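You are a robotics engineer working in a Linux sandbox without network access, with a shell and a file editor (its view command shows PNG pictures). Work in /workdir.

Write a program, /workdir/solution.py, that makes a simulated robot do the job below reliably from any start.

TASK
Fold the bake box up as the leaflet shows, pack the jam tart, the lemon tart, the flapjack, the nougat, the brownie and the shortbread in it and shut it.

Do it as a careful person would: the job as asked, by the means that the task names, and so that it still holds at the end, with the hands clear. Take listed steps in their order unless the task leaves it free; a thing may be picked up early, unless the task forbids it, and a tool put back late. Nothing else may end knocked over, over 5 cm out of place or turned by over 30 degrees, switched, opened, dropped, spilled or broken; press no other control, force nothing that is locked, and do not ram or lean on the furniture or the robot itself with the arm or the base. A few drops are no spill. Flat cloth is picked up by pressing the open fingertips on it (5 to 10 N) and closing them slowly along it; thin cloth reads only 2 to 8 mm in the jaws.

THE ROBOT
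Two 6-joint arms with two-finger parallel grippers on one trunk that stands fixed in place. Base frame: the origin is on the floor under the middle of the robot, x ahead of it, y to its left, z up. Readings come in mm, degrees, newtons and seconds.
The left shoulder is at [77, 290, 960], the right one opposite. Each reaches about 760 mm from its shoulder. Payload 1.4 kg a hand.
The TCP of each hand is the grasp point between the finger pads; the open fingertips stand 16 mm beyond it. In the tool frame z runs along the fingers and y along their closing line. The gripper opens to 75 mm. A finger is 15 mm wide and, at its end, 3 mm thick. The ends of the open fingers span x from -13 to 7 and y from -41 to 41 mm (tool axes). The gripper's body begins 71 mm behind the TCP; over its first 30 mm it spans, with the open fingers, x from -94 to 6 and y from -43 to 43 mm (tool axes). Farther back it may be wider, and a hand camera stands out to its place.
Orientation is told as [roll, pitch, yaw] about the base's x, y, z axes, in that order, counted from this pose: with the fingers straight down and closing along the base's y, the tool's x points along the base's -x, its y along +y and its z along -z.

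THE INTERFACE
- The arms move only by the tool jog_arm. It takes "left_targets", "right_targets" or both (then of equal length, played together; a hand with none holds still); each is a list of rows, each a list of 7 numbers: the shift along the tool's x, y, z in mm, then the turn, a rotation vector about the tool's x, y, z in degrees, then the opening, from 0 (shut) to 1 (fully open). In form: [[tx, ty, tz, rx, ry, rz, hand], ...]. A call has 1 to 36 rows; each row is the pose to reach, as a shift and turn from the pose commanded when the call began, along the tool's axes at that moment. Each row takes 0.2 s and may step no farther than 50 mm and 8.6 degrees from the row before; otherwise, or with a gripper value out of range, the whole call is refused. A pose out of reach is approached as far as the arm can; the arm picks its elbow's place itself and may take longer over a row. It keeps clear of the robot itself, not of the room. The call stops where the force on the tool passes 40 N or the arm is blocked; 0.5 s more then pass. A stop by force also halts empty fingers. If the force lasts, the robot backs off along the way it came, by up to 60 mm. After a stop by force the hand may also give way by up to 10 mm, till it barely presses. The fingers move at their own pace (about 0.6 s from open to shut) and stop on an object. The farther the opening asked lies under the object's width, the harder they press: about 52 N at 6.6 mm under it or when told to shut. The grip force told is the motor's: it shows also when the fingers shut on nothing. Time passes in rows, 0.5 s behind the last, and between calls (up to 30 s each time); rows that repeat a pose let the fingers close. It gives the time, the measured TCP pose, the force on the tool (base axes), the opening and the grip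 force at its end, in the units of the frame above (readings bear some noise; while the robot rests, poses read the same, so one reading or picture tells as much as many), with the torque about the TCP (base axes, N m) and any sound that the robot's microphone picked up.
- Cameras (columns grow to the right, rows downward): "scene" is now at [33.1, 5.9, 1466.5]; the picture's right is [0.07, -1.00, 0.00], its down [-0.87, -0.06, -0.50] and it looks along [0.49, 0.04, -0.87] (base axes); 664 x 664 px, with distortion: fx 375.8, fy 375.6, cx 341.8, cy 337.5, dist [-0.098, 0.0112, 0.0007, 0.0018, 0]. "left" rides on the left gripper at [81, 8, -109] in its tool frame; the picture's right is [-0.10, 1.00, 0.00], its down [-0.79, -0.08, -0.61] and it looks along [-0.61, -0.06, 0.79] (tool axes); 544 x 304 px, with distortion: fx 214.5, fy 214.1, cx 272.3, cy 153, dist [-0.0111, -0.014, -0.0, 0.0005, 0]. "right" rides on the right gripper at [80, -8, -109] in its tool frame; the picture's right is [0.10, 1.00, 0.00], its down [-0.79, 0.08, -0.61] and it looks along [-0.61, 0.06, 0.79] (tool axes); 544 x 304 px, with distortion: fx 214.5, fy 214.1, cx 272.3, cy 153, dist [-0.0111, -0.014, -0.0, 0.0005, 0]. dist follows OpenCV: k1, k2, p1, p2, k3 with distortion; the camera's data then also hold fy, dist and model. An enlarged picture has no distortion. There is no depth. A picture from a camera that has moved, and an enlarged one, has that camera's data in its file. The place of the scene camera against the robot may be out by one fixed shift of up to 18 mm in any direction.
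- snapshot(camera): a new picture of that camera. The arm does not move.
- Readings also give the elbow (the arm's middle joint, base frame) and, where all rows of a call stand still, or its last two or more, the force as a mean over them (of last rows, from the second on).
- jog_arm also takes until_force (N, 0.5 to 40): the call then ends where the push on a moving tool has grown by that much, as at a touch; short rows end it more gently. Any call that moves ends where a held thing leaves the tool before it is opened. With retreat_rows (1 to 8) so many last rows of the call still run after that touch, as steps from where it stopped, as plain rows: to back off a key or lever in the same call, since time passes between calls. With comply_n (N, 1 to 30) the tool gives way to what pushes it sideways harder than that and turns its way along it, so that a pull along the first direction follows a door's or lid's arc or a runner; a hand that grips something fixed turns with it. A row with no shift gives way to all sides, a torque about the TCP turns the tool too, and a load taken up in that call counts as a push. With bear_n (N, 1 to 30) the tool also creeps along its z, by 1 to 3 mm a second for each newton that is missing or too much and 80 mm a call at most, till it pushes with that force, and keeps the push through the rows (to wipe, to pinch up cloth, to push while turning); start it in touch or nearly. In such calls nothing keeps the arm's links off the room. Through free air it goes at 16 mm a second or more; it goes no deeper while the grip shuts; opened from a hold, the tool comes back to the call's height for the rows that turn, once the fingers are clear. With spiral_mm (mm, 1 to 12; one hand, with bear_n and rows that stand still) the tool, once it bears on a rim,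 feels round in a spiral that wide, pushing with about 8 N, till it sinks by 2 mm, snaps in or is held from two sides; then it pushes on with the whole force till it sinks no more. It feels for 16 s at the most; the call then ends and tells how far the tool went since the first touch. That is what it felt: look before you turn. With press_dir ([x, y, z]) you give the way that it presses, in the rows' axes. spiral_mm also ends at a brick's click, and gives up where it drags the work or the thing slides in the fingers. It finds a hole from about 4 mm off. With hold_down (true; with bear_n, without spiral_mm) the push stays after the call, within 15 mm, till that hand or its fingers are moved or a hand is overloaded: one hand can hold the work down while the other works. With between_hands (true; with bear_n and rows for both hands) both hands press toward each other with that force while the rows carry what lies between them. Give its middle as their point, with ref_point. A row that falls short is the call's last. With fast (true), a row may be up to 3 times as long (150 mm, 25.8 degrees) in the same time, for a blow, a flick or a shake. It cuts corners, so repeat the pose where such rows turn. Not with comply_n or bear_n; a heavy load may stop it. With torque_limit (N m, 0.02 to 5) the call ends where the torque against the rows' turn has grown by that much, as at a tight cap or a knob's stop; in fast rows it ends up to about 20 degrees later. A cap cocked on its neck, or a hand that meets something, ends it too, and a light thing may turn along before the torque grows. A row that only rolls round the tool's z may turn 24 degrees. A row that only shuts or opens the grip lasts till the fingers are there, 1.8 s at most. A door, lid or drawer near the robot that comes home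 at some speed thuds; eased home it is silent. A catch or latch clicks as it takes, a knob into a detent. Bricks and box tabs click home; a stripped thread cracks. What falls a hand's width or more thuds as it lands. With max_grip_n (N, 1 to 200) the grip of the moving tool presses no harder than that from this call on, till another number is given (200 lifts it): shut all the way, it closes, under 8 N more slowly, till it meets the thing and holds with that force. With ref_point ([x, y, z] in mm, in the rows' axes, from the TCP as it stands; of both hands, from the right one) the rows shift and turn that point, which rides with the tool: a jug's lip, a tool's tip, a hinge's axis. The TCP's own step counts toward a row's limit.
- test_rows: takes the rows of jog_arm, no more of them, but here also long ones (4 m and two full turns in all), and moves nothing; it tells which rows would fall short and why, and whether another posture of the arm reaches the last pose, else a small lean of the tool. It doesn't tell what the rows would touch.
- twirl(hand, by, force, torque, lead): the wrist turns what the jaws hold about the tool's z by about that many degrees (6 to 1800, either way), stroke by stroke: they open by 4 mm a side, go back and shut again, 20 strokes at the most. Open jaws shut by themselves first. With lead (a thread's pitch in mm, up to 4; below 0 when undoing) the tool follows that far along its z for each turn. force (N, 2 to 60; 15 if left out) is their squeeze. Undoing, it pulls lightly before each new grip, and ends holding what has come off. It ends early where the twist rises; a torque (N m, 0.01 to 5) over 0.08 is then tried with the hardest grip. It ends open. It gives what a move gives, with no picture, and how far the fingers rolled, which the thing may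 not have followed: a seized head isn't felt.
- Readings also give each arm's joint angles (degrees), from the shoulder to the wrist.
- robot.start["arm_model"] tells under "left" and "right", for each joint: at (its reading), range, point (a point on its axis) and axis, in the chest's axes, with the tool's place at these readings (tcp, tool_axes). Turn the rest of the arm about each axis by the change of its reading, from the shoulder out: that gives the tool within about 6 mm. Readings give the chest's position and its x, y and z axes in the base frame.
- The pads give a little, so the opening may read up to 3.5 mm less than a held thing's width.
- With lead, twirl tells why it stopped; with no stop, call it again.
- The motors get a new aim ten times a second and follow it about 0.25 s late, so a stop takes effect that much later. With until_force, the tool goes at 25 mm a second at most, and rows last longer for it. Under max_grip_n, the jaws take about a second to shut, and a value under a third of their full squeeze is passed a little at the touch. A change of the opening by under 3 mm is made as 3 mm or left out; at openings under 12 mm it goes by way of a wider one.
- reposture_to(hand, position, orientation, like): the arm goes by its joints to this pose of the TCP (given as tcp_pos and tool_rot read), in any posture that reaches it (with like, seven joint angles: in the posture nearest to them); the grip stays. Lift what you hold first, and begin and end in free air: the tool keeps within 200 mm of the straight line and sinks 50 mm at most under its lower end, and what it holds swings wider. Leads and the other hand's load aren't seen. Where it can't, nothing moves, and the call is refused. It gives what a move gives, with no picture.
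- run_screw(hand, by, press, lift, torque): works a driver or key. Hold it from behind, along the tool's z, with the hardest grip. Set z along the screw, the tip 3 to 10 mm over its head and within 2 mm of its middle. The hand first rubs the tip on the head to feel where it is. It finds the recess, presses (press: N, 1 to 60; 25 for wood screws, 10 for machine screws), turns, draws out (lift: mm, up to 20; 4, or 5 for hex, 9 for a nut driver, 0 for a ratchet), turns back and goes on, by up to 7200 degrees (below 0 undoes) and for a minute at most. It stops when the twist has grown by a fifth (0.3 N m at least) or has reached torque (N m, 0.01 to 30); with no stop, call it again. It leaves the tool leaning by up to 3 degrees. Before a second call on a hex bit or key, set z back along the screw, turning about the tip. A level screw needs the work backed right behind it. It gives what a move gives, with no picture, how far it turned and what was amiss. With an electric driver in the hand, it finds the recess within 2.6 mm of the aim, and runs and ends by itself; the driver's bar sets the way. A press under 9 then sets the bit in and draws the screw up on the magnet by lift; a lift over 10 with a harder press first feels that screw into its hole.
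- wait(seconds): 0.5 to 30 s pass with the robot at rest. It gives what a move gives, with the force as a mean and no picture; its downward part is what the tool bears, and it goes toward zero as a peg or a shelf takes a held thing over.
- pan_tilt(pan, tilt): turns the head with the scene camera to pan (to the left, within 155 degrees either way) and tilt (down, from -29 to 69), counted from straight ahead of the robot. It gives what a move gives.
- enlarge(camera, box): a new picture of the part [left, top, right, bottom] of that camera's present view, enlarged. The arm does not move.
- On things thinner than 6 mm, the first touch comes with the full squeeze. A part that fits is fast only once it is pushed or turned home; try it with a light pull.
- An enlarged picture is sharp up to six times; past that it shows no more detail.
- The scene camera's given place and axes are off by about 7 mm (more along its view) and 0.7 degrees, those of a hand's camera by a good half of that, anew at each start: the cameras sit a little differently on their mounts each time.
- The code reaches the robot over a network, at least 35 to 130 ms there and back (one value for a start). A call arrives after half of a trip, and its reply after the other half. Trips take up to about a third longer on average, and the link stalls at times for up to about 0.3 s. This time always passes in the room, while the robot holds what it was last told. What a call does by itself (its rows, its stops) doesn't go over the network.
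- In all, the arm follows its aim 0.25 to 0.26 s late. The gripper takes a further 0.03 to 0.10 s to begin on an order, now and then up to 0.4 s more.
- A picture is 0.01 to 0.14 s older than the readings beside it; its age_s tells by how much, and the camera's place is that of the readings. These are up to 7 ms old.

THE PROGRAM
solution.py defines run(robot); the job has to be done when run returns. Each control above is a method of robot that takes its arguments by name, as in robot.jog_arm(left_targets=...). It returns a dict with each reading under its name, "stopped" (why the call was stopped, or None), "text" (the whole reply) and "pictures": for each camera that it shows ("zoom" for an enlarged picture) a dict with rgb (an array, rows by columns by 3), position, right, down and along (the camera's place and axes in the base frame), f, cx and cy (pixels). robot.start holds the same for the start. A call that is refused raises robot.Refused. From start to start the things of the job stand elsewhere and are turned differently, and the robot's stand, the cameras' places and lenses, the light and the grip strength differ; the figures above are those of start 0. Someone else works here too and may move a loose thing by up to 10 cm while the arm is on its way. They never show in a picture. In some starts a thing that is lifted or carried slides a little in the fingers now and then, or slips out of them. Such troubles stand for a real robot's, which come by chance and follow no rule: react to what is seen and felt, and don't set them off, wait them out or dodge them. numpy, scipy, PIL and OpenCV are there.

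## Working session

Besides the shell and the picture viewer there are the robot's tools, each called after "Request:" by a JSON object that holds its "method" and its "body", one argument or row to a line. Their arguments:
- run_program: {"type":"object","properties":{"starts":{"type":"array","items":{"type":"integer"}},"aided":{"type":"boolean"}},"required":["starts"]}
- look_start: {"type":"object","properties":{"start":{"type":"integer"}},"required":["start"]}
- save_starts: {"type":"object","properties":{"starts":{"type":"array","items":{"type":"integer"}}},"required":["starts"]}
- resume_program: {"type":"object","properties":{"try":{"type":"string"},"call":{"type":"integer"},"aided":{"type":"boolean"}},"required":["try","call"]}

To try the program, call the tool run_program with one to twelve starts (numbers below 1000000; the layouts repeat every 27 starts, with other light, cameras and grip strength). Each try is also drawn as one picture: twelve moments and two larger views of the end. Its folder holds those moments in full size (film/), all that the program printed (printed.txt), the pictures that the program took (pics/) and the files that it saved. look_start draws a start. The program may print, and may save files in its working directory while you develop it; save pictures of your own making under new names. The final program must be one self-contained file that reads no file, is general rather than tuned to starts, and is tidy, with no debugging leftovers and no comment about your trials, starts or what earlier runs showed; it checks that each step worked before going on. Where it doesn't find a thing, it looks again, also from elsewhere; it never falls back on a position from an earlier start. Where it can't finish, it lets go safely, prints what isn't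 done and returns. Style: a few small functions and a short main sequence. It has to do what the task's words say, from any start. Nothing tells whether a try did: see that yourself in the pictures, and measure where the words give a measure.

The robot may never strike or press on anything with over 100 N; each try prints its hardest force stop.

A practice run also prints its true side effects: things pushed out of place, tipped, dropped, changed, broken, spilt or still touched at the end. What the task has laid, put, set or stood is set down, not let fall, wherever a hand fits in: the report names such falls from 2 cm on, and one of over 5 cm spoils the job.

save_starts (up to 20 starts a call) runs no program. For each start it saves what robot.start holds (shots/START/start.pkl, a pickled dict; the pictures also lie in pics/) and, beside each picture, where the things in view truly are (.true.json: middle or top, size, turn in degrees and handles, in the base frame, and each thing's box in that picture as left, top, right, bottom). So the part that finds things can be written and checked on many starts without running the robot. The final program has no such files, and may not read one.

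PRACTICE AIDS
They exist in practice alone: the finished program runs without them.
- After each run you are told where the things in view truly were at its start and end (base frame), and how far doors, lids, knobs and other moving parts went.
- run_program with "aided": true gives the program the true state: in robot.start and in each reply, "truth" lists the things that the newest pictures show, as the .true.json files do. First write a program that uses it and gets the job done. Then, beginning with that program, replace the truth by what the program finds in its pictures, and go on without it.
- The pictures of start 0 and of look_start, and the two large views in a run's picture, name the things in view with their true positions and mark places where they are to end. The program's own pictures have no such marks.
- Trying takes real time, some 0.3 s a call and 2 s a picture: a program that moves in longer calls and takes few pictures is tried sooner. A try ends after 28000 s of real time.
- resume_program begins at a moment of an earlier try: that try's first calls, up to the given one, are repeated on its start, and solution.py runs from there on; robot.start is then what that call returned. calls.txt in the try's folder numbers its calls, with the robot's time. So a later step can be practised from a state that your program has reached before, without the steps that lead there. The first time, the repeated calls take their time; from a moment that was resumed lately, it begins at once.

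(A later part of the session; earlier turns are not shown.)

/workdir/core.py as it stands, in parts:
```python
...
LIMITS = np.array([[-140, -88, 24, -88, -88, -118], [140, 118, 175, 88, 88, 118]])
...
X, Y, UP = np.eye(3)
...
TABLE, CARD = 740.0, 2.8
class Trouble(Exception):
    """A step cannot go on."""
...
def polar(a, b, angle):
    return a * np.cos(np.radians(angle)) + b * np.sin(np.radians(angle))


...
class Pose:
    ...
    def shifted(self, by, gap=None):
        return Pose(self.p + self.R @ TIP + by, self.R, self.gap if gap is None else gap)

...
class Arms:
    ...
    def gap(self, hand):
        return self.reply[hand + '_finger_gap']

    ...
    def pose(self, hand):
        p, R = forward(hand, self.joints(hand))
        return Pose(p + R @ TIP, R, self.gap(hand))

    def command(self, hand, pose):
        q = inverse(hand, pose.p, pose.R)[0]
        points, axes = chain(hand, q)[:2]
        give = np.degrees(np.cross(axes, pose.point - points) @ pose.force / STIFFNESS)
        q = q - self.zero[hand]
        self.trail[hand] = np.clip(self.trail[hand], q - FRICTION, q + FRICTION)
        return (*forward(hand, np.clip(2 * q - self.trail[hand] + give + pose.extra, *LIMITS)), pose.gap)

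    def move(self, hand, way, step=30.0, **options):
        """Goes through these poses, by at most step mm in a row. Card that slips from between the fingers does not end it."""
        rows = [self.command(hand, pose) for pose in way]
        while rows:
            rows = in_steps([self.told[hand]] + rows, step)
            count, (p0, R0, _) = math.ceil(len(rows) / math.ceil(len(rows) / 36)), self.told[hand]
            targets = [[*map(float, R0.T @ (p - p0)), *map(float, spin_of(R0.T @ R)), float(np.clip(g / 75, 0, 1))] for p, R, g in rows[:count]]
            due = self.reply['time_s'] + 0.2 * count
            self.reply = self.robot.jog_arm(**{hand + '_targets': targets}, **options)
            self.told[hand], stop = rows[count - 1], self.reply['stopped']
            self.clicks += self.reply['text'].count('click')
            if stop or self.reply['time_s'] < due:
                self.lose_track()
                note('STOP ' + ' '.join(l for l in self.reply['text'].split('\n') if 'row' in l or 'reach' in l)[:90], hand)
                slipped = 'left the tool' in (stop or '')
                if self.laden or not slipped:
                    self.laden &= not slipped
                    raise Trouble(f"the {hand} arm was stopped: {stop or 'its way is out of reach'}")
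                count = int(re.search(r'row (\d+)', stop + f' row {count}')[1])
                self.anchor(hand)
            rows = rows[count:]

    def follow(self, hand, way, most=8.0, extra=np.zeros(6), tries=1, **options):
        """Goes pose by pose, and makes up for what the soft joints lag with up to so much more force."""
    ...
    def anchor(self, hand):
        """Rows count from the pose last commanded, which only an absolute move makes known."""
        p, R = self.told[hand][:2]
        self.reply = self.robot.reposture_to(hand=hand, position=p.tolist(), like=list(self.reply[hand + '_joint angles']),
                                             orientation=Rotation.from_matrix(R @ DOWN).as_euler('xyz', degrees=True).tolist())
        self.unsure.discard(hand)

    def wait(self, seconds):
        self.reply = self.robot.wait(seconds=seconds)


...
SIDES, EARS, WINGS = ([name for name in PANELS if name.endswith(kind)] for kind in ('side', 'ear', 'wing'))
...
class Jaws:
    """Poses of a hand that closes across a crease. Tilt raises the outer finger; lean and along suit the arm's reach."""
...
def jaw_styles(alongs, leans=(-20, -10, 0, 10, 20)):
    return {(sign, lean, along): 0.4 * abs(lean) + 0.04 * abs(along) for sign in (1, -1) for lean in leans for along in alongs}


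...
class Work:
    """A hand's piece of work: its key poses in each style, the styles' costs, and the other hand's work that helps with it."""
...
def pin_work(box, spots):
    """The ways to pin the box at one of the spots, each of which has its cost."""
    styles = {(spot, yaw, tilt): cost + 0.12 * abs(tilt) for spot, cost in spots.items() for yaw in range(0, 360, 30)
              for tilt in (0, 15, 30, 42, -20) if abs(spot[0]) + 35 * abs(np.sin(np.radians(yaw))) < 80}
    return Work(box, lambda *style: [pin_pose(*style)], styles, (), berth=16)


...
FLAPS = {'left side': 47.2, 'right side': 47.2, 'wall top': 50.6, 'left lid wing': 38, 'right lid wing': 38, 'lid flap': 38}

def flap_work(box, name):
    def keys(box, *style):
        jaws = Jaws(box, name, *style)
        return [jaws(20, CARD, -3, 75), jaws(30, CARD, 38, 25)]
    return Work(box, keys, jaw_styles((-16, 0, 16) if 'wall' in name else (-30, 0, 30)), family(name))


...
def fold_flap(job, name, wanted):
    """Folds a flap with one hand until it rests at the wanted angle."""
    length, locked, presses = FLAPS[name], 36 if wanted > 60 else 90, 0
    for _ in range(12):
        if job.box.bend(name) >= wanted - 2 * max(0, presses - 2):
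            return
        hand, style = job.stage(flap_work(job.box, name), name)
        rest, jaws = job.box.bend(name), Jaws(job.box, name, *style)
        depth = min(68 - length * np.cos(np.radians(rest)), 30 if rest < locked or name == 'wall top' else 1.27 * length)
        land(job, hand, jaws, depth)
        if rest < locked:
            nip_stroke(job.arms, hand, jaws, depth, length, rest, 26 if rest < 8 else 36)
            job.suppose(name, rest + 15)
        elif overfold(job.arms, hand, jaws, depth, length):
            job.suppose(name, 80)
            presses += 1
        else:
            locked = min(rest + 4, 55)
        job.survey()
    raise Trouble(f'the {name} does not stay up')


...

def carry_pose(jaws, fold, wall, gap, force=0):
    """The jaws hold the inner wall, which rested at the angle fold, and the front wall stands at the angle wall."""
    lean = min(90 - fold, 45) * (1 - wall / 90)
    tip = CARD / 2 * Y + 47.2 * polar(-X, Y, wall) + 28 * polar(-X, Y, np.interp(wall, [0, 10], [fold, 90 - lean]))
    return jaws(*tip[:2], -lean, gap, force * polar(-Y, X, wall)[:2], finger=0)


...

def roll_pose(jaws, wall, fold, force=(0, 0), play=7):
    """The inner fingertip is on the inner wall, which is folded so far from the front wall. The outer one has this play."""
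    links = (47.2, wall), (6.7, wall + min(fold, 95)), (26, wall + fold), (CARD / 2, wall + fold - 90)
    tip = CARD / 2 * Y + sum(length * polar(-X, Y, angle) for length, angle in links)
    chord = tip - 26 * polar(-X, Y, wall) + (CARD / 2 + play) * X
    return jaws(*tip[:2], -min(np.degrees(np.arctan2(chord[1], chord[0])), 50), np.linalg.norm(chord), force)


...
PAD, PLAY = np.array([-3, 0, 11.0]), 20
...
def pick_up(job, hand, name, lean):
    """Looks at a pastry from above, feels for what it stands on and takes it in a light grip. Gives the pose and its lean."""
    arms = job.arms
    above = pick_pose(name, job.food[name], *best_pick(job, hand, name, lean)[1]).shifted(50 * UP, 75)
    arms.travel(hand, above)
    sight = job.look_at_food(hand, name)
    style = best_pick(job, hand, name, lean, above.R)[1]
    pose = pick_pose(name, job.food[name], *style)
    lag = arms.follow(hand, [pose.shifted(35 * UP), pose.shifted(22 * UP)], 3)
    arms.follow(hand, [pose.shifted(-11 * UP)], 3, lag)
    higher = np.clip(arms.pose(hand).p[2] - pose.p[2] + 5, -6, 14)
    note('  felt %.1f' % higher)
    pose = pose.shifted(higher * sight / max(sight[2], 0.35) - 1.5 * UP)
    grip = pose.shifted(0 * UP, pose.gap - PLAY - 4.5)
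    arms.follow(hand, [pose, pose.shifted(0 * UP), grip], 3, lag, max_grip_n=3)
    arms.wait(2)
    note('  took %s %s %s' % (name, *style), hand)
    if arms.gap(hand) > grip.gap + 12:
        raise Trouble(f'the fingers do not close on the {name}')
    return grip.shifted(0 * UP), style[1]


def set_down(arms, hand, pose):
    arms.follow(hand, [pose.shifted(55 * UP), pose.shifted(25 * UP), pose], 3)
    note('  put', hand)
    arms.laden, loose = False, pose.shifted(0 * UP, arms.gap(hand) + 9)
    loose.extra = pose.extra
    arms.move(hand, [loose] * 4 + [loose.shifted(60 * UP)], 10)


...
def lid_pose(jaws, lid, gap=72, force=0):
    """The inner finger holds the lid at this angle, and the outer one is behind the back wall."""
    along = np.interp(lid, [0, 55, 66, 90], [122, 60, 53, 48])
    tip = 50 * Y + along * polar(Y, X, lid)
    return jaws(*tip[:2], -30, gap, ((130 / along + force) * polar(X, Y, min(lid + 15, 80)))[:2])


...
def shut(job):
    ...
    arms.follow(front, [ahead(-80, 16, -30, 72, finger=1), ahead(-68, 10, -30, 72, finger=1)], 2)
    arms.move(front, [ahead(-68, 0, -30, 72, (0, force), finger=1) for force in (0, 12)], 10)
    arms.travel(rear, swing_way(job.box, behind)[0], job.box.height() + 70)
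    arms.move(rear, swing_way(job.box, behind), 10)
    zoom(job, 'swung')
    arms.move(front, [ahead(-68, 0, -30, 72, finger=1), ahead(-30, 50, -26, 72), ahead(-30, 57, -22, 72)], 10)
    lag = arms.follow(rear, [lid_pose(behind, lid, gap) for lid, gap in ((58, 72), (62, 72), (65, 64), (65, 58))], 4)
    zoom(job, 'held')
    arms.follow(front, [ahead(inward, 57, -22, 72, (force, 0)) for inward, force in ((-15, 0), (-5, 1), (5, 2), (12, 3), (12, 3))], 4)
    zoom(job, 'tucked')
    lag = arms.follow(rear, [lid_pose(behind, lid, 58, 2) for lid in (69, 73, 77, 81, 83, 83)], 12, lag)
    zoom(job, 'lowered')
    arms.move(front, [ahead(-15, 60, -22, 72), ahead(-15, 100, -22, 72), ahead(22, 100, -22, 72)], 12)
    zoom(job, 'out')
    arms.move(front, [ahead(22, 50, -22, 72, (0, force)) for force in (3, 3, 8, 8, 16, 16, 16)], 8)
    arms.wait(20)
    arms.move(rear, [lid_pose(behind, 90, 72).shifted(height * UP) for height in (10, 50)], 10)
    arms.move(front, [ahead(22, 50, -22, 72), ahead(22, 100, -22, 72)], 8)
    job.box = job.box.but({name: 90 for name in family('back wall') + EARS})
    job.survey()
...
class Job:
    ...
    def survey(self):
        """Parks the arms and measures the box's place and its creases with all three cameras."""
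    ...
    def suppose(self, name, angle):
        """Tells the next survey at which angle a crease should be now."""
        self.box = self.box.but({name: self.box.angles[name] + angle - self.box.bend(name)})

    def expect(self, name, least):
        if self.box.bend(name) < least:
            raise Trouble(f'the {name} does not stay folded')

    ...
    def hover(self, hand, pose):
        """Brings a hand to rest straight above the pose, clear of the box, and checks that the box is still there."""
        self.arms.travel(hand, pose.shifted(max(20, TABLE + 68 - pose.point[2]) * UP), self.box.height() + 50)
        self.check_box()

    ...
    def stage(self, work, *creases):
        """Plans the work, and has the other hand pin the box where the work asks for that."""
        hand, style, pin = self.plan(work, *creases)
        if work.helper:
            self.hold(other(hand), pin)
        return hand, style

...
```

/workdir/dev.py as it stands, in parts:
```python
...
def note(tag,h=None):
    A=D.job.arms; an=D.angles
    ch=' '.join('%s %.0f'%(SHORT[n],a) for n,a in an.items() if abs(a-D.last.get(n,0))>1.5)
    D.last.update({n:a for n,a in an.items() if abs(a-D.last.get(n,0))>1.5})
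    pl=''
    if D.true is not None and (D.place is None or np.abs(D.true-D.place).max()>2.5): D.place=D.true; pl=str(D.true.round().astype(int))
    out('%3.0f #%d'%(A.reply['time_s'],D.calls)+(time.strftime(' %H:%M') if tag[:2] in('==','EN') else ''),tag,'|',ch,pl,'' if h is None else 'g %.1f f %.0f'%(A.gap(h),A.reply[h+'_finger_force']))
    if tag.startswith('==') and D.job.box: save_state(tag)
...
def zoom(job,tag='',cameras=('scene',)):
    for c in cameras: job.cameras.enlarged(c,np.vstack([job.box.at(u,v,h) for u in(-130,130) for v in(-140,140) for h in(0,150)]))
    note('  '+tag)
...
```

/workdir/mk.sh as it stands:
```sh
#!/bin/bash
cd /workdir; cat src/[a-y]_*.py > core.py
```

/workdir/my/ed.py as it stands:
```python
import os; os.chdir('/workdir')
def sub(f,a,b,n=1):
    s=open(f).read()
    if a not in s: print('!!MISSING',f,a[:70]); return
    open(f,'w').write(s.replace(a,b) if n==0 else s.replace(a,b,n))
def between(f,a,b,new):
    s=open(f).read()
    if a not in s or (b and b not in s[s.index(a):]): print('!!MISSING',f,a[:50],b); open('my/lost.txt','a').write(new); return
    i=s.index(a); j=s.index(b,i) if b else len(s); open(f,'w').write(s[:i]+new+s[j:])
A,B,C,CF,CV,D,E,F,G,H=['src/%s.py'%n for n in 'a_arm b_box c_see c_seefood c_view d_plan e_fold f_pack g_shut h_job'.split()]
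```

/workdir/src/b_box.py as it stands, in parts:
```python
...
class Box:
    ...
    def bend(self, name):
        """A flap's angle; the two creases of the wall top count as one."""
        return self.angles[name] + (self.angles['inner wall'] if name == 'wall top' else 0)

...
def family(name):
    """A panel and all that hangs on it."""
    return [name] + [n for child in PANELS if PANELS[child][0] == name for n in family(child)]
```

```bash
cd /workdir && PYTHONPATH=my python3 - <<'E'
from ed import *
between(E,'def carry_pose(','def roll_pose(','''def scoop_pose(jaws, gap):
    """The outer fingertip slides in under the raised inner wall, so that the jaws shut right at the front wall's end."""
    return jaws(-47.2 - 0.78 * gap, 0, -0.2 * gap, gap, (0, 7), finger=1)


def carry_pose(jaws, wall, gap, force=0):
    """The upright jaws hold the wall top, and the front wall stands at this angle."""
    tip = CARD * Y + 47.2 * polar(-X, Y, wall)
    return jaws(*tip[:2], 0, gap, force * polar(-Y, X, wall)[:2], finger=0)


def carry_work(box):
    """The pin is near the crease, or the base would come up with the wall."""
    def keys(box, *style):
        jaws = Jaws(box, 'front wall', *style)
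        return [scoop_pose(jaws, 70)] + [carry_pose(jaws, wall, 8) for wall in (0, 85)]
    pins = pin_work(box, {(u, v): (v + 25) / 10 for v in (-25, -5, 15) for u in (0, -35, 35)})
    return Work(box, keys, jaw_styles((-50, -20, 0, 20, 50), range(-30, 31, 10)), family('front wall') + EARS[::2], pins)


def raise_front(job):
    """Pinches the wall top upright, which breaks its crease, and carries the front wall up by it."""
    arms = job.arms
    hand, style = job.stage(carry_work(job.box), 'front wall', 'wall top')
    jaws = Jaws(job.box, 'front wall', *style)
    way = [scoop_pose(jaws, gap) for gap in [70, *range(70, 0, -4), 0, 0, 0, 0]]
    job.hover(hand, way[0])
    arms.move(hand, [way[0].shifted(height * UP) for height in (30, 4)] + way, 12, max_grip_n=60)
    arms.wait(3)
    note('  pinched', hand)
    if not 1 < arms.gap(hand) < 6:
        raise Trouble('the wall top is not in the fingers')
    arms.follow(hand, [carry_pose(jaws, wall, 0, min(4, wall / 4)) for wall in [*np.linspace(8, 88, 10), 88]], 4)
    arms.wait(3)
    note('  carried', hand)
    back = [carry_pose(jaws, wall, gap, force) for wall, gap, force in ((80, 0, 3), (68, 0, 1.5), (55, 0, 0), (50, 44, 0), (50, 44, 0))]
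    arms.move(hand, back + [back[-1].shifted(60 * UP + 15 * jaws.out)], 12)
    job.suppose('front wall', 40)
    job.suppose('wall top', 32)
    job.survey()
    job.expect('front wall', 28)


''')
sub(E,'''def flap_work(box, name):''','''def flap_work(box, name, failed=()):''')
sub(E,'''    return Work(box, keys, jaw_styles((-16, 0, 16) if 'wall' in name else (-30, 0, 30)), family(name))''',
'''    styles = jaw_styles((-30, 0, 30) if name in SIDES else (-16, 0, 16))
    return Work(box, keys, {style: cost + 4 * failed.count(style) for style, cost in styles.items()}, family(name))''')
sub(E,'''    length, locked, presses = FLAPS[name], 36 if wanted > 60 else 90, 0''','''    length, locked, presses, failed = FLAPS[name], 36 if wanted > 60 else 90, 0, []''')
sub(E,"job.stage(flap_work(job.box, name), name)","job.stage(flap_work(job.box, name, failed), name)")
sub(E,'''        job.survey()
    raise Trouble(f'the {name} does not stay up')''','''        job.survey()
        failed += [style] * bool(job.box.bend(name) < rest + 3)
    raise Trouble(f'the {name} does not stay up')''')
# grip
between(F,"    grip = pose.shifted(0 * UP, pose.gap - PLAY - 4.5)","def set_down",'''    lag = arms.follow(hand, [pose.shifted(0 * UP, pose.gap - closer) for closer in (0, 12, PLAY - 1)], 3, lag, max_grip_n=200)
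    arms.follow(hand, [pose.shifted(0 * UP, 0)], 3, lag, max_grip_n=3)
    arms.wait(1)
    note('  took %s %s %s %.1f' % (name, *style, pose.gap - PLAY - arms.gap(hand)), hand)
    if not 12 < arms.gap(hand) < pose.gap - PLAY + 4:
        raise Trouble(f'the fingers do not close on the {name}')
    return pose.shifted(0 * UP, 0), style[1]


''')
E
git diff 2>/dev/null | head -1; cat runs/074_start83/solution.py 2>/dev/null | sed -n 18,40p; ls runs/074_start83 | grep -v pkl; grep EXP runs/074_*/log.txt | cut -d: -f2 | sort | cut -c1-150 | grep -E "EXP [03]"
```

```text
    def P(z,g):
        p=pose.shifted(z*UP,g); p.extra=lag; return p
    def gf(): return '%.1f/%.0f'%(size-arms.gap(hand),arms.reply[hand+'_finger_force'])
    arms.move(hand,[P(0,size+20)]); row=[]; e0=entry(arms.reply,name)
    for rep in range(6):
        if k==0: g=0; arms.move(hand,[P(0,0)],max_grip_n=2)
        if k==1: g=0; arms.move(hand,[P(0,0)],max_grip_n=1)
        if k==2: g=size-4; arms.move(hand,[P(0,x) for x in g+3.2*np.array([4,3,2,2,1,1,0,0])],max_grip_n=200)
        if k==3: g=0; arms.move(hand,[P(0,x) for x in size+1+3.2*np.array([3,2,1,0,0])],max_grip_n=200); arms.move(hand,[P(0,0)],max_grip_n=3)
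        a=gf(); arms.wait(1.5); b=gf()
        arms.move(hand,[P(22,g)]); z=dev.D.food[name][2]; arms.move(hand,[P(0,g)],8); c=gf()
        arms.move(hand,[P(0,size+20)]*3); e=entry(arms.reply,name)
        row.append('%s,%s,%s%s%s'%(a,b,c,'' if z>762 else ' STAY','' if e==e0 else e)); e0=e
    dev.out('EXP',k,name[:2],hand[0],size,' | '.join(row))
    arms.move(hand,[P(60,size+20)])
    if name=='shortbread': dev.out(dev.truth(arms.reply).get(name))
def steps(job):
    s=[83,90,94,95,96,44,77,86].index(int(re.findall(r'start(\d+)',os.getcwd()+' start83')[0])) if 'start' in os.getcwd() else int(abs(job.robot.start['left_tcp_pos'][0])*10)
    yield get_ready,
    for i,n in enumerate(FOOD): yield grips,n,(i+s)%4
def run(robot): dev.run(robot,False,steps)
0048_90.6.state
0087_158.7.state
0128_238.5.state
0171_312.6.state
0218_384.5.state
0258_452.3.state
calls.txt
film
film.png
fixed.state
log.txt
pics
printed.txt
solution.py
trace.bin
EXP 0 br r 38 2.7/2,2.7/2,2.7/1 | 4.4/5,4.4/4,4.4/5 | 3.0/3,3.0/2,3.0/2 | 3.4/3,3.4/3,3.4/3 | 3.4/7,4.1/4,4.1/4 | 4.1/4,4.4/4,4.4/4
EXP 0 br r 38 3.0/2,3.0/2,3.0/2 | 3.2/2,3.2/3,3.2/3 | 2.0/2,2.0/2,2.0/1 | 3.2/2,3.2/3,3.2/2 | 2.0/2,2.0/2,2.0/2 | 3.2/2,3.2/2,3.2/3
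EXP 0 fl r 36 3.3/2,3.3/3,3.3/2 | 6.0/5,6.0/5,6.0/6 | 3.3/2,3.3/2,3.3/2 | 5.3/4,5.0/4,5.0/4 | 5.0/4,5.0/4,5.0/4 | 5.6/4,5.6/5,5.6/5
EXP 0 fl r 36 3.4/2,3.4/3,3.4/2 | 1.0/1,0.9/3,4.0/14 | 0.2/2,0.2/2,0.2/2 | 4.9/5,4.9/5,4.9/4 | 0.4/2,0.4/2,0.4/2 | 0.9/2,0.8/3,1.2/1
EXP 0 ja r 41 1.6/2,1.6/2,1.6/1 | 1.9/8,4.0/3,4.0/3 | 1.9/1,1.9/2,1.9/1 | 3.3/7,4.0/4,4.0/3 | 3.6/6,4.0/3,4.0/4 | 3.8/6,4.3/3,4.3/4
EXP 0 ja r 42 4.2/6,4.9/3,4.9/3 | 3.5/1,3.5/1,3.5/2 | 4.6/8,5.6/4,5.6/4 | 3.2/1,3.2/2,3.2/1 | 3.9/2,3.9/2,3.9/2 | 4.6/6,4.9/4,4.9/3
EXP 0 le r 41 2.3/6,3.2/2,3.5/2 | 2.0/2,2.0/1,2.0/1 | 1.7/2,5.0/4,5.3/4 | 2.0/1,5.3/4,5.3/4 | 2.0/1,2.0/2,2.0/1 | 1.7/1,5.9/5,5.9/5
EXP 0 no r 30 3.8/5,4.1/5,4.1/4 | 3.1/3,3.1/3,3.1/3 | 3.1/3,3.1/3,3.1/3 | 4.8/6,4.8/6,4.8/5 | 0.3/2,0.3/3,0.3/2 | 1.0/2,0.6/3,30.0/0 STAY{'size'
EXP 0 no r 30 4.2/4,4.2/5,4.2/4 | 1.9/2,1.9/1,1.9/1 | 3.1/4,3.1/3,3.1/3 | 4.0/6,4.4/5,4.4/4 | 1.0/2,8.4/21,7.7/7 | 6.3/3,6.3/3,6.3/3
EXP 0 sh r 28 4.9/6,6.4/6,5.8/5 | 3.4/2,3.4/2,3.4/1 | 3.7/2,3.7/2,3.7/2 | 3.4/2,3.4/1,3.4/1 | 5.2/5,5.5/5,5.5/5 | 3.7/1,3.7/2,3.7/2
EXP 3 br r 38 4.1/3,4.1/3,4.1/2 | 5.6/6,5.9/5,5.9/5 | 5.6/5,5.6/4,5.6/5 | 5.9/5,5.9/5,5.9/5 | 5.0/4,5.0/4,5.0/4 | 5.6/7,5.9/5,5.9/5
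EXP 3 fl r 36 2.8/2,2.8/2,2.8/2 | 5.2/6,5.2/5,5.2/5 | 2.8/2,2.8/2,2.8/2 | 4.5/5,4.5/4,4.5/5 | 4.2/10,5.2/6,5.2/6 | 2.8/2,2.8/2,2.8/2
EXP 3 fl r 36 5.3/6,5.3/5,5.3/5 | 3.0/2,2.8/2,2.8/3 | 5.3/7,5.6/6,5.6/6 | 1.1/2,1.4/2,33.1/0 | 4.7/4,4.7/4,4.7/4 | 4.5/4,4.5/4,4.5/4
EXP 3 ja r 41 4.1/6,5.0/3,5.0/3 | 4.7/10,5.6/4,5.9/4 | 4.1/6,5.0/3,5.0/3 | 4.4/6,5.0/3,5.0/3 | 5.9/6,6.5/5,6.5/5 | 4.4/1,6.8/5,6.8/5
EXP 3 le r 41 2.7/2,7.0/6,7.0/6 | 4.7/5,5.0/4,5.0/4 | 6.7/7,7.0/6,7.0/6 | 3.7/1,6.4/5,6.4/5 | 4.0/3,4.0/3,4.0/4 | 3.7/2,3.7/2,3.7/2
EXP 3 le r 41 3.4/2,3.4/2,3.4/2 | 4.2/4,4.1/4,4.2/4 | 6.0/6,6.2/6,6.2/6 | 2.9/2,2.9/2,2.9/2 | 4.3/7,5.0/4,5.0/4 | 4.5/6,5.0/4,5.0/4
EXP 3 no r 30 1.7/2,1.9/2,5.0/7 | 2.6/3,2.6/3,2.6/2 | 5.5/9,5.0/7,5.0/7 | 5.8/8,5.3/6,5.3/7 | 3.1/3,3.1/3,3.1/3 | 3.8/3,3.8/3,3.8/3
EXP 3 no r 30 2.4/2,2.4/2,2.4/2 | 4.5/7,4.5/7,4.5/7 | 2.4/2,2.4/3,2.4/2 | 1.7/2,1.7/2,1.7/2 | 2.4/3,2.4/2,2.4/3 | 2.0/2,2.0/2,2.0/2
EXP 3 sh r 28 1.6/2,1.5/2,1.5/3 | 2.9/3,2.9/3,2.9/3 | 2.4/3,2.4/3,2.4/3 | 1.9/2,1.9/3,1.9/2 | 2.5/2,2.5/2,2.5/3 | 2.1/2,2.1/2,2.1/1
EXP 3 sh r 28 2.3/2,2.3/3,28.0/32{'size'
```

```bash
cd /workdir && PYTHONPATH=my python3 - <<'E'
from ed import *
between(F,"    lag = arms.follow(hand, [pose.shifted(0 * UP, pose.gap - closer)","    arms.wait(1)",'''    grip = pose.shifted(0 * UP, pose.gap - PLAY + 1)
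    arms.follow(hand, [pose, pose.shifted(0 * UP, grip.gap + 7), grip, grip], 3, lag, max_grip_n=3)
    grip.gap = 0
    arms.move(hand, [grip])
''')
sub(F,"    return pose.shifted(0 * UP, 0), style[1]","    return grip.shifted(0 * UP), style[1]")
between(G,"    arms.follow(front, [ahead(inward, 57","    zoom(job, 'lowered')",'''    tuck = [ahead(inward, 57, -22, 72, (force, 0)) for inward, force in ((-15, 0), (-5, 1), (5, 2), (12, 3), (19, 3), (19, 3))]
    arms.follow(front, tuck, 4)
    zoom(job, 'tucked')
    lag = arms.follow(rear, [lid_pose(behind, lid, 58, 2) for lid in (69, 73)], 12, lag)
    note('  half')
    arms.move(front, [tuck[3]], 4)
    arms.follow(rear, [lid_pose(behind, lid, 58, 2) for lid in (77, 81, 83, 83)], 12, lag)
''')
E
sed -n '/def move/,/def follow/p' src/a_arm.py | head -3; ./mk.sh; cd my; sed -i 's/if n==.front wall.: job.box=job.box.but({.wall top.:24})/pass/' dry.py; nproc; time python3 dry.py | cut -c1-260
```

```text
    def move(self, hand, way, step=30.0, **options):
        """Goes through these poses, by at most step mm in a row. Card that slips from between the fingers does not end it."""
        rows = [self.command(hand, pose) for pose in way]
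2
0 f256 925s cpu25 sl7 raise_back>(22 l-8 j3=96z112lg26)
1 f260 915s cpu28 sl7 
2 f244 902s cpu27 sl7 
3 f224 901s cpu32 sl8 
4 f244 920s cpu28 sl8 
5 f292 982s cpu28 sl11 raise_back>(21 l-7 j3=95z111lg26)
6 f288 893s cpu24 sl7 
7 f248 926s cpu26 sl8 
8 f240 948s cpu29 sl9 
9 f220 946s cpu26 sl10 
10 f260 960s cpu28 sl9 raise_front>(6)
11 f220 939s cpu25 sl8 
12 f184 916s cpu26 sl7 
13 f216 955s cpu29 sl9 
14 f224 987s cpu30 sl10 raise_back>(22 l-9 j3=97z112lg26)
15 f220 967s cpu29 sl9 
16 f252 968s cpu29 sl9 
17 f220 924s cpu28 sl8 shut(17 l-7 j3=95z193lg67)
18 f220 877s cpu25 sl6 
19 f248 1007s cpu46 sl13 shut>>(24 l-8 j3=96z176lg38)
20 f220 963s cpu31 sl11 raise_front>(7) raise_back(21 l-9 j3=97z111lg26)
21 f132 928s cpu27 sl8 
22 f168 944s cpu31 sl10 raise_back(21 l-9 j3=97z111lg26)
23 f304 926s cpu24 sl9 raise_front>(5) LLW>(7)
24 f104 899s cpu35 sl8 raise_front(7)
25 f180 957s cpu31 sl10 raise_front(7) raise_back>(21 l-5 j3=93z111lg26)
26 f224 991s cpu28 sl10 raise_front>(4) raise_back(22 l-6 j3=94z112lg26)
real	6m43.652s
user	12m31.755s
sys	0m25.908s
```

```bash
cd /workdir && PYTHONPATH=my python3 - <<'E'
from ed import *
between(A,"                slipped = 'left the tool'","                self.anchor(hand)",'''                slipped = 'left the tool' in (stop or '')
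                if stop and (self.laden or not slipped):
                    self.laden &= not slipped
                    raise Trouble(f'the {hand} arm was stopped: {stop}')
                count = int(re.search(r'row (\\d+)', f"{stop or self.reply['text']} row {count}")[1])
''')
sub(A,"np.clip(2 * q - self.trail[hand] + give + pose.extra, *LIMITS)","np.clip(2 * q - self.trail[hand] + give + pose.extra, *0.985 * LIMITS)")
sub(A,"Card that slips from between the fingers does not end it.","A slip of card or a row that falls short does not end it.")
E
./mk.sh; printf "import sys; sys.path.insert(0,'/workdir')\nimport dev\ndef run(robot): dev.run(robot,False)\n" > solution.py; python3 -c "import dev"
```

```text
(no output)
```

Request:
{"method": "run_program", "body": {
  "starts": [57,90,47,59,96,86,38,104,107,118,127,132],
  "aided": true
}}

```text
start 57: the program ran to its end; ended at 1820 s after 830 calls; force stops 0; side effects: none; picture: runs/076_start57/film.png
truly, at the start (base frame, mm): bake box middle [417.0, 239.0, 741.0], turned -98.0 degrees; jam tart middle [296.0, -145.0, 752.0], turned -26.0 degrees; bake box inside top [418.0, 239.0, 743.0], turned -98.0 degrees; lemon tart middle [361.0, -185.0, 752.0], turned -38.0 degrees; flapjack middle [335.0, -81.0, 753.0], turned -27.0 degrees; nougat middle [400.0, -121.0, 754.0], turned -34.0 degrees; brownie middle [374.0, -17.0, 754.0], turned -23.0 degrees; shortbread middle [439.0, -57.0, 752.0], turned -36.0 degrees; bake box right front ear middle [299.0, 139.0, 741.0], turned to -0.0 degrees (shut 90.0, open 0.0); bake box right side middle [401.0, 125.0, 741.0], turned to 0.0 degrees (shut 90.0, open 0.0); bake box front wall middle [317.0, 253.0, 741.0], turned to -0.0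 degrees (shut 90.0, open 0.0); bake box wall top middle [291.0, 257.0, 741.0], turned to -0.0 degrees (shut 90.0, open 0.0); bake box inner wall middle [264.0, 260.0, 741.0], turned to 0.0 degrees (shut 90.0, open 0.0); baking tray middle [367.0, -101.0, 744.0], turned -31.0 degrees; bake box right back ear middle [499.0, 112.0, 741.0], turned to 0.0 degrees (shut 90.0, open 0.0); bake box back wall middle [516.0, 226.0, 741.0], turned to -0.0 degrees (shut 90.0, open 0.0)
truly, at the end (base frame, mm): bake box middle [394.0, 152.0, 741.0], turned 8.0 degrees; bake box inside top [394.0, 154.0, 743.0], turned 8.0 degrees; lemon tart middle [442.0, 187.0, 751.0], turned 145.0 degrees; nougat middle [388.0, 181.0, 753.0], turned -171.0 degrees; brownie middle [448.0, 133.0, 753.0], turned 14.0 degrees; shortbread middle [399.0, 126.0, 751.0], turned -171.0 degrees; bake box left back ear middle [319.0, 216.0, 765.0], turned to 89.4 degrees (shut 90.0, open 0.0); bake box back wall middle [383.0, 229.0, 765.0], turned to 87.5 degrees (shut 90.0, open 0.0); bake box right back ear middle [448.0, 234.0, 765.0], turned to 89.4 degrees (shut 90.0, open 0.0); baking tray middle [367.0, -101.0, 744.0], turned -31.0 degrees; bake box left lid wing middle [307.0, 144.0, 767.0], turned to 87.8 degrees (shut 90.0, open 0.0); bake box lid middle [393.0, 159.0, 785.0], turned to 95.2 degrees (shut 90.0, open 0.0); bake box left side middle [304.0, 139.0, 765.0], turned to 89.8 degrees (shut 90.0, open 0.0)
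truly, parts that move: bake box right front ear turns from 90 (shut) to 0 (open) degrees: -0 at the start, -52.3 to 131.2 on the way, 89.6 at the end; bake box right side turns from 90 (shut) to 0 (open) degrees: 0 at the start, 0 to 153 on the way, 89.4 at the end; bake box front wall turns from 90 (shut) to 0 (open) degrees: -0 at the start, -0.3 to 90.6 on the way, 89.5 at the end; bake box wall top turns from 90 (shut) to 0 (open) degrees: -0 at the start, -0.1 to 97.5 on the way, 79.2 at the end; bake box inner wall turns from 90 (shut) to 0 (open) degrees: 0 at the start, 0 to 106 on the way, 99.8 at the end; bake box right back ear turns from 90 (shut) to 0 (open) degrees: 0 at the start, -52.3 to 153.9 on the way, 89.4 at the end; bake box back wall turns from 90 (shut) to 0 (open) degrees: -0 at the start, -7.2 to 90.6 on the way, 87.5 at the end; bake box left front ear turns from 90 (shut) to 0 (open) degrees: -0 at the start, -63.8 to 147.1 on the way, 89.6 at the end

start 90: the program ran to its end; ended at 1923 s after 874 calls; force stops 1, the hardest at 42 N; side effects: none; picture: runs/076_start90/film.png
truly, at the start (base frame, mm): bake box middle [374.0, 188.0, 741.0], turned -71.0 degrees; jam tart middle [424.0, -38.0, 752.0], turned -85.0 degrees; bake box inside top [376.0, 189.0, 743.0], turned -71.0 degrees; lemon tart middle [424.0, -114.0, 752.0], turned -97.0 degrees; flapjack middle [499.0, -38.0, 753.0], turned -86.0 degrees; nougat middle [499.0, -114.0, 754.0], turned -93.0 degrees; brownie middle [574.0, -37.0, 754.0], turned -82.0 degrees; shortbread middle [574.0, -113.0, 752.0], turned -95.0 degrees; bake box inner wall middle [228.0, 139.0, 741.0], turned to -0.0 degrees (shut 90.0, open 0.0); bake box wall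 top middle [254.0, 148.0, 741.0], turned to -0.0 degrees (shut 90.0, open 0.0); bake box right front ear middle [314.0, 46.0, 741.0], turned to -0.0 degrees (shut 90.0, open 0.0); bake box front wall middle [279.0, 156.0, 741.0], turned to -0.0 degrees (shut 90.0, open 0.0); bake box right side middle [411.0, 79.0, 741.0], turned to 0.0 degrees (shut 90.0, open 0.0); bake box left front ear middle [240.0, 264.0, 741.0], turned to -0.0 degrees (shut 90.0, open 0.0); baking tray middle [499.0, -76.0, 744.0], turned -90.0 degrees; bake box left side middle [337.0, 297.0, 741.0], turned to 0.0 degrees (shut 90.0, open 0.0)
truly, at the end (base frame, mm): bake box middle [363.0, 149.0, 741.0], turned 8.0 degrees; jam tart middle [310.0, 167.0, 751.0], turned -77.0 degrees; bake box inside top [363.0, 151.0, 743.0], turned 8.0 degrees; lemon tart middle [413.0, 178.0, 751.0], turned 83.0 degrees; flapjack middle [317.0, 118.0, 752.0], turned 8.0 degrees; nougat middle [356.0, 184.0, 753.0], turned -82.0 degrees; brownie middle [414.0, 131.0, 753.0], turned 99.0 degrees; shortbread middle [365.0, 126.0, 751.0], turned 7.0 degrees; bake box back wall middle [352.0, 226.0, 765.0], turned to 87.5 degrees (shut 90.0, open 0.0); bake box right back ear middle [417.0, 231.0, 764.0], turned to 89.5 degrees (shut 90.0, open 0.0); bake box lid middle [362.0, 156.0, 785.0], turned to 95.2 degrees (shut 90.0, open 0.0); bake box left lid wing middle [277.0, 142.0, 767.0], turned to 91.1 degrees (shut 90.0, open 0.0); bake box left side middle [273.0, 137.0, 765.0], turned to 91.6 degrees (shut 90.0, open 0.0)
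truly, parts that move: bake box inner wall turns from 90 (shut) to 0 (open) degrees: -0 at the start, -2.3 to 107.1 on the way, 98 at the end; bake box wall top turns from 90 (shut) to 0 (open) degrees: -0 at the start, -0 to 98.5 on the way, 81.1 at the end; bake box right front ear turns from 90 (shut) to 0 (open) degrees: -0 at the start, -63.2 to 145.5 on the way, 89.6 at the end; bake box front wall turns from 90 (shut) to 0 (open) degrees: -0 at the start, -0.1 to 90.6 on the way, 89.5 at the end; bake box right side turns from 90 (shut) to 0 (open) degrees: 0 at the start, 0 to 159.3 on the way, 91.6 at the end; bake box left front ear turns from 90 (shut) to 0 (open) degrees: -0 at the start, -40.8 to 157.1 on the way, 89.6 at the end; bake box left side turns from 90 (shut) to 0 (open) degrees: 0 at the start, 0 to 149.9 on the way, 91.6 at the end; bake box left back ear turns from 90 (shut) to 0 (open) degrees: 0 at the start, -40.8 to 152 on the way, 89.5 at the end

start 47: the program ran to its end; ended at 1950 s after 859 calls; force stops 0; side effects: none; picture: runs/076_start47/film.png
truly, at the start (base frame, mm): bake box middle [447.0, 318.0, 741.0], turned -27.0 degrees; jam tart middle [360.0, -127.0, 752.0], turned 7.0 degrees; bake box inside top [448.0, 320.0, 743.0], turned -27.0 degrees; lemon tart middle [436.0, -124.0, 752.0], turned -5.0 degrees; flapjack middle [358.0, -52.0, 753.0], turned 6.0 degrees; nougat middle [434.0, -49.0, 754.0], turned -1.0 degrees; brownie middle [355.0, 23.0, 754.0], turned 10.0 degrees; shortbread middle [431.0, 26.0, 752.0], turned -3.0 degrees; baking tray middle [396.0, -50.0, 744.0], turned 2.0 degrees; bake box left front ear middle [298.0, 280.0, 741.0], turned to -0.0 degrees (shut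 90.0, open 0.0); bake box wall top middle [389.0, 205.0, 741.0], turned to -0.0 degrees (shut 90.0, open 0.0); bake box inner wall middle [377.0, 182.0, 741.0], turned to 0.0 degrees (shut 90.0, open 0.0); bake box front wall middle [401.0, 229.0, 741.0], turned to -0.0 degrees (shut 90.0, open 0.0); bake box left side middle [345.0, 371.0, 741.0], turned to 0.0 degrees (shut 90.0, open 0.0); bake box right front ear middle [502.0, 174.0, 741.0], turned to -0.0 degrees (shut 90.0, open 0.0); bake box right side middle [550.0, 265.0, 741.0], turned to 0.0 degrees (shut 90.0, open 0.0)
truly, at the end (base frame, mm): bake box middle [424.0, 186.0, 741.0], turned 11.0 degrees; bake box inside top [424.0, 188.0, 743.0], turned 11.0 degrees; lemon tart middle [470.0, 224.0, 751.0], turned 21.0 degrees; flapjack middle [374.0, 153.0, 752.0], turned 10.0 degrees; nougat middle [408.0, 215.0, 753.0], turned 10.0 degrees; brownie middle [478.0, 171.0, 753.0], turned 101.0 degrees; shortbread middle [416.0, 161.0, 751.0], turned 10.0 degrees; bake box left back ear middle [346.0, 246.0, 765.0], turned to 89.4 degrees (shut 90.0, open 0.0); bake box back wall middle [410.0, 262.0, 765.0], turned to 87.5 degrees (shut 90.0, open 0.0); bake box right back ear middle [474.0, 271.0, 765.0], turned to 89.4 degrees (shut 90.0, open 0.0); bake box left lid wing middle [338.0, 175.0, 767.0], turned to 92.2 degrees (shut 90.0, open 0.0); bake box lid middle [423.0, 193.0, 785.0], turned to 95.1 degrees (shut 90.0, open 0.0); bake box left side middle [334.0, 169.0, 765.0], turned to 89.7 degrees (shut 90.0, open 0.0)
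truly, parts that move: bake box left front ear turns from 90 (shut) to 0 (open) degrees: -0 at the start, -29.2 to 137.6 on the way, 89.6 at the end; bake box wall top turns from 90 (shut) to 0 (open) degrees: -0 at the start, -0 to 97.8 on the way, 80.3 at the end; bake box inner wall turns from 90 (shut) to 0 (open) degrees: 0 at the start, 0 to 107.6 on the way, 98.7 at the end; bake box front wall turns from 90 (shut) to 0 (open) degrees: -0 at the start, -0.1 to 90.6 on the way, 89.5 at the end; bake box left side turns from 90 (shut) to 0 (open) degrees: 0 at the start, 0 to 147.7 on the way, 89.7 at the end; bake box right front ear turns from 90 (shut) to 0 (open) degrees: -0 at the start, -55.5 to 138.6 on the way, 89.6 at the end; bake box right side turns from 90 (shut) to 0 (open) degrees: 0 at the start, 0 to 156.7 on the way, 89.9 at the end; bake box left back ear turns from 90 (shut) to 0 (open) degrees: 0 at the start, -29.3 to 152.6 on the way, 89.4 at the end

start 59: the program ran to its end; ended at 2286 s after 972 calls; force stops 0; side effects: none; picture: runs/076_start59/film.png
truly, at the start (base frame, mm): bake box middle [499.0, 241.0, 741.0], turned -39.0 degrees; jam tart middle [486.0, -157.0, 752.0], turned -21.0 degrees; bake box inside top [500.0, 243.0, 743.0], turned -39.0 degrees; lemon tart middle [555.0, -190.0, 752.0], turned -33.0 degrees; flapjack middle [520.0, -89.0, 753.0], turned -22.0 degrees; nougat middle [588.0, -123.0, 754.0], turned -29.0 degrees; brownie middle [553.0, -22.0, 754.0], turned -18.0 degrees; shortbread middle [621.0, -56.0, 752.0], turned -31.0 degrees; bake box inner wall middle [402.0, 122.0, 741.0], turned to 0.0 degrees (shut 90.0, open 0.0); bake box wall top middle [419.0, 143.0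, 741.0], turned to -0.0 degrees (shut 90.0, open 0.0); bake box front wall middle [436.0, 164.0, 741.0], turned to -0.0 degrees (shut 90.0, open 0.0); bake box left front ear middle [345.0, 234.0, 741.0], turned to -0.0 degrees (shut 90.0, open 0.0); baking tray middle [554.0, -106.0, 744.0], turned -26.0 degrees; bake box right front ear middle [524.0, 89.0, 741.0], turned to -0.0 degrees (shut 90.0, open 0.0); bake box left side middle [409.0, 314.0, 741.0], turned to 0.0 degrees (shut 90.0, open 0.0); bake box right side middle [588.0, 169.0, 741.0], turned to 0.0 degrees (shut 90.0, open 0.0)
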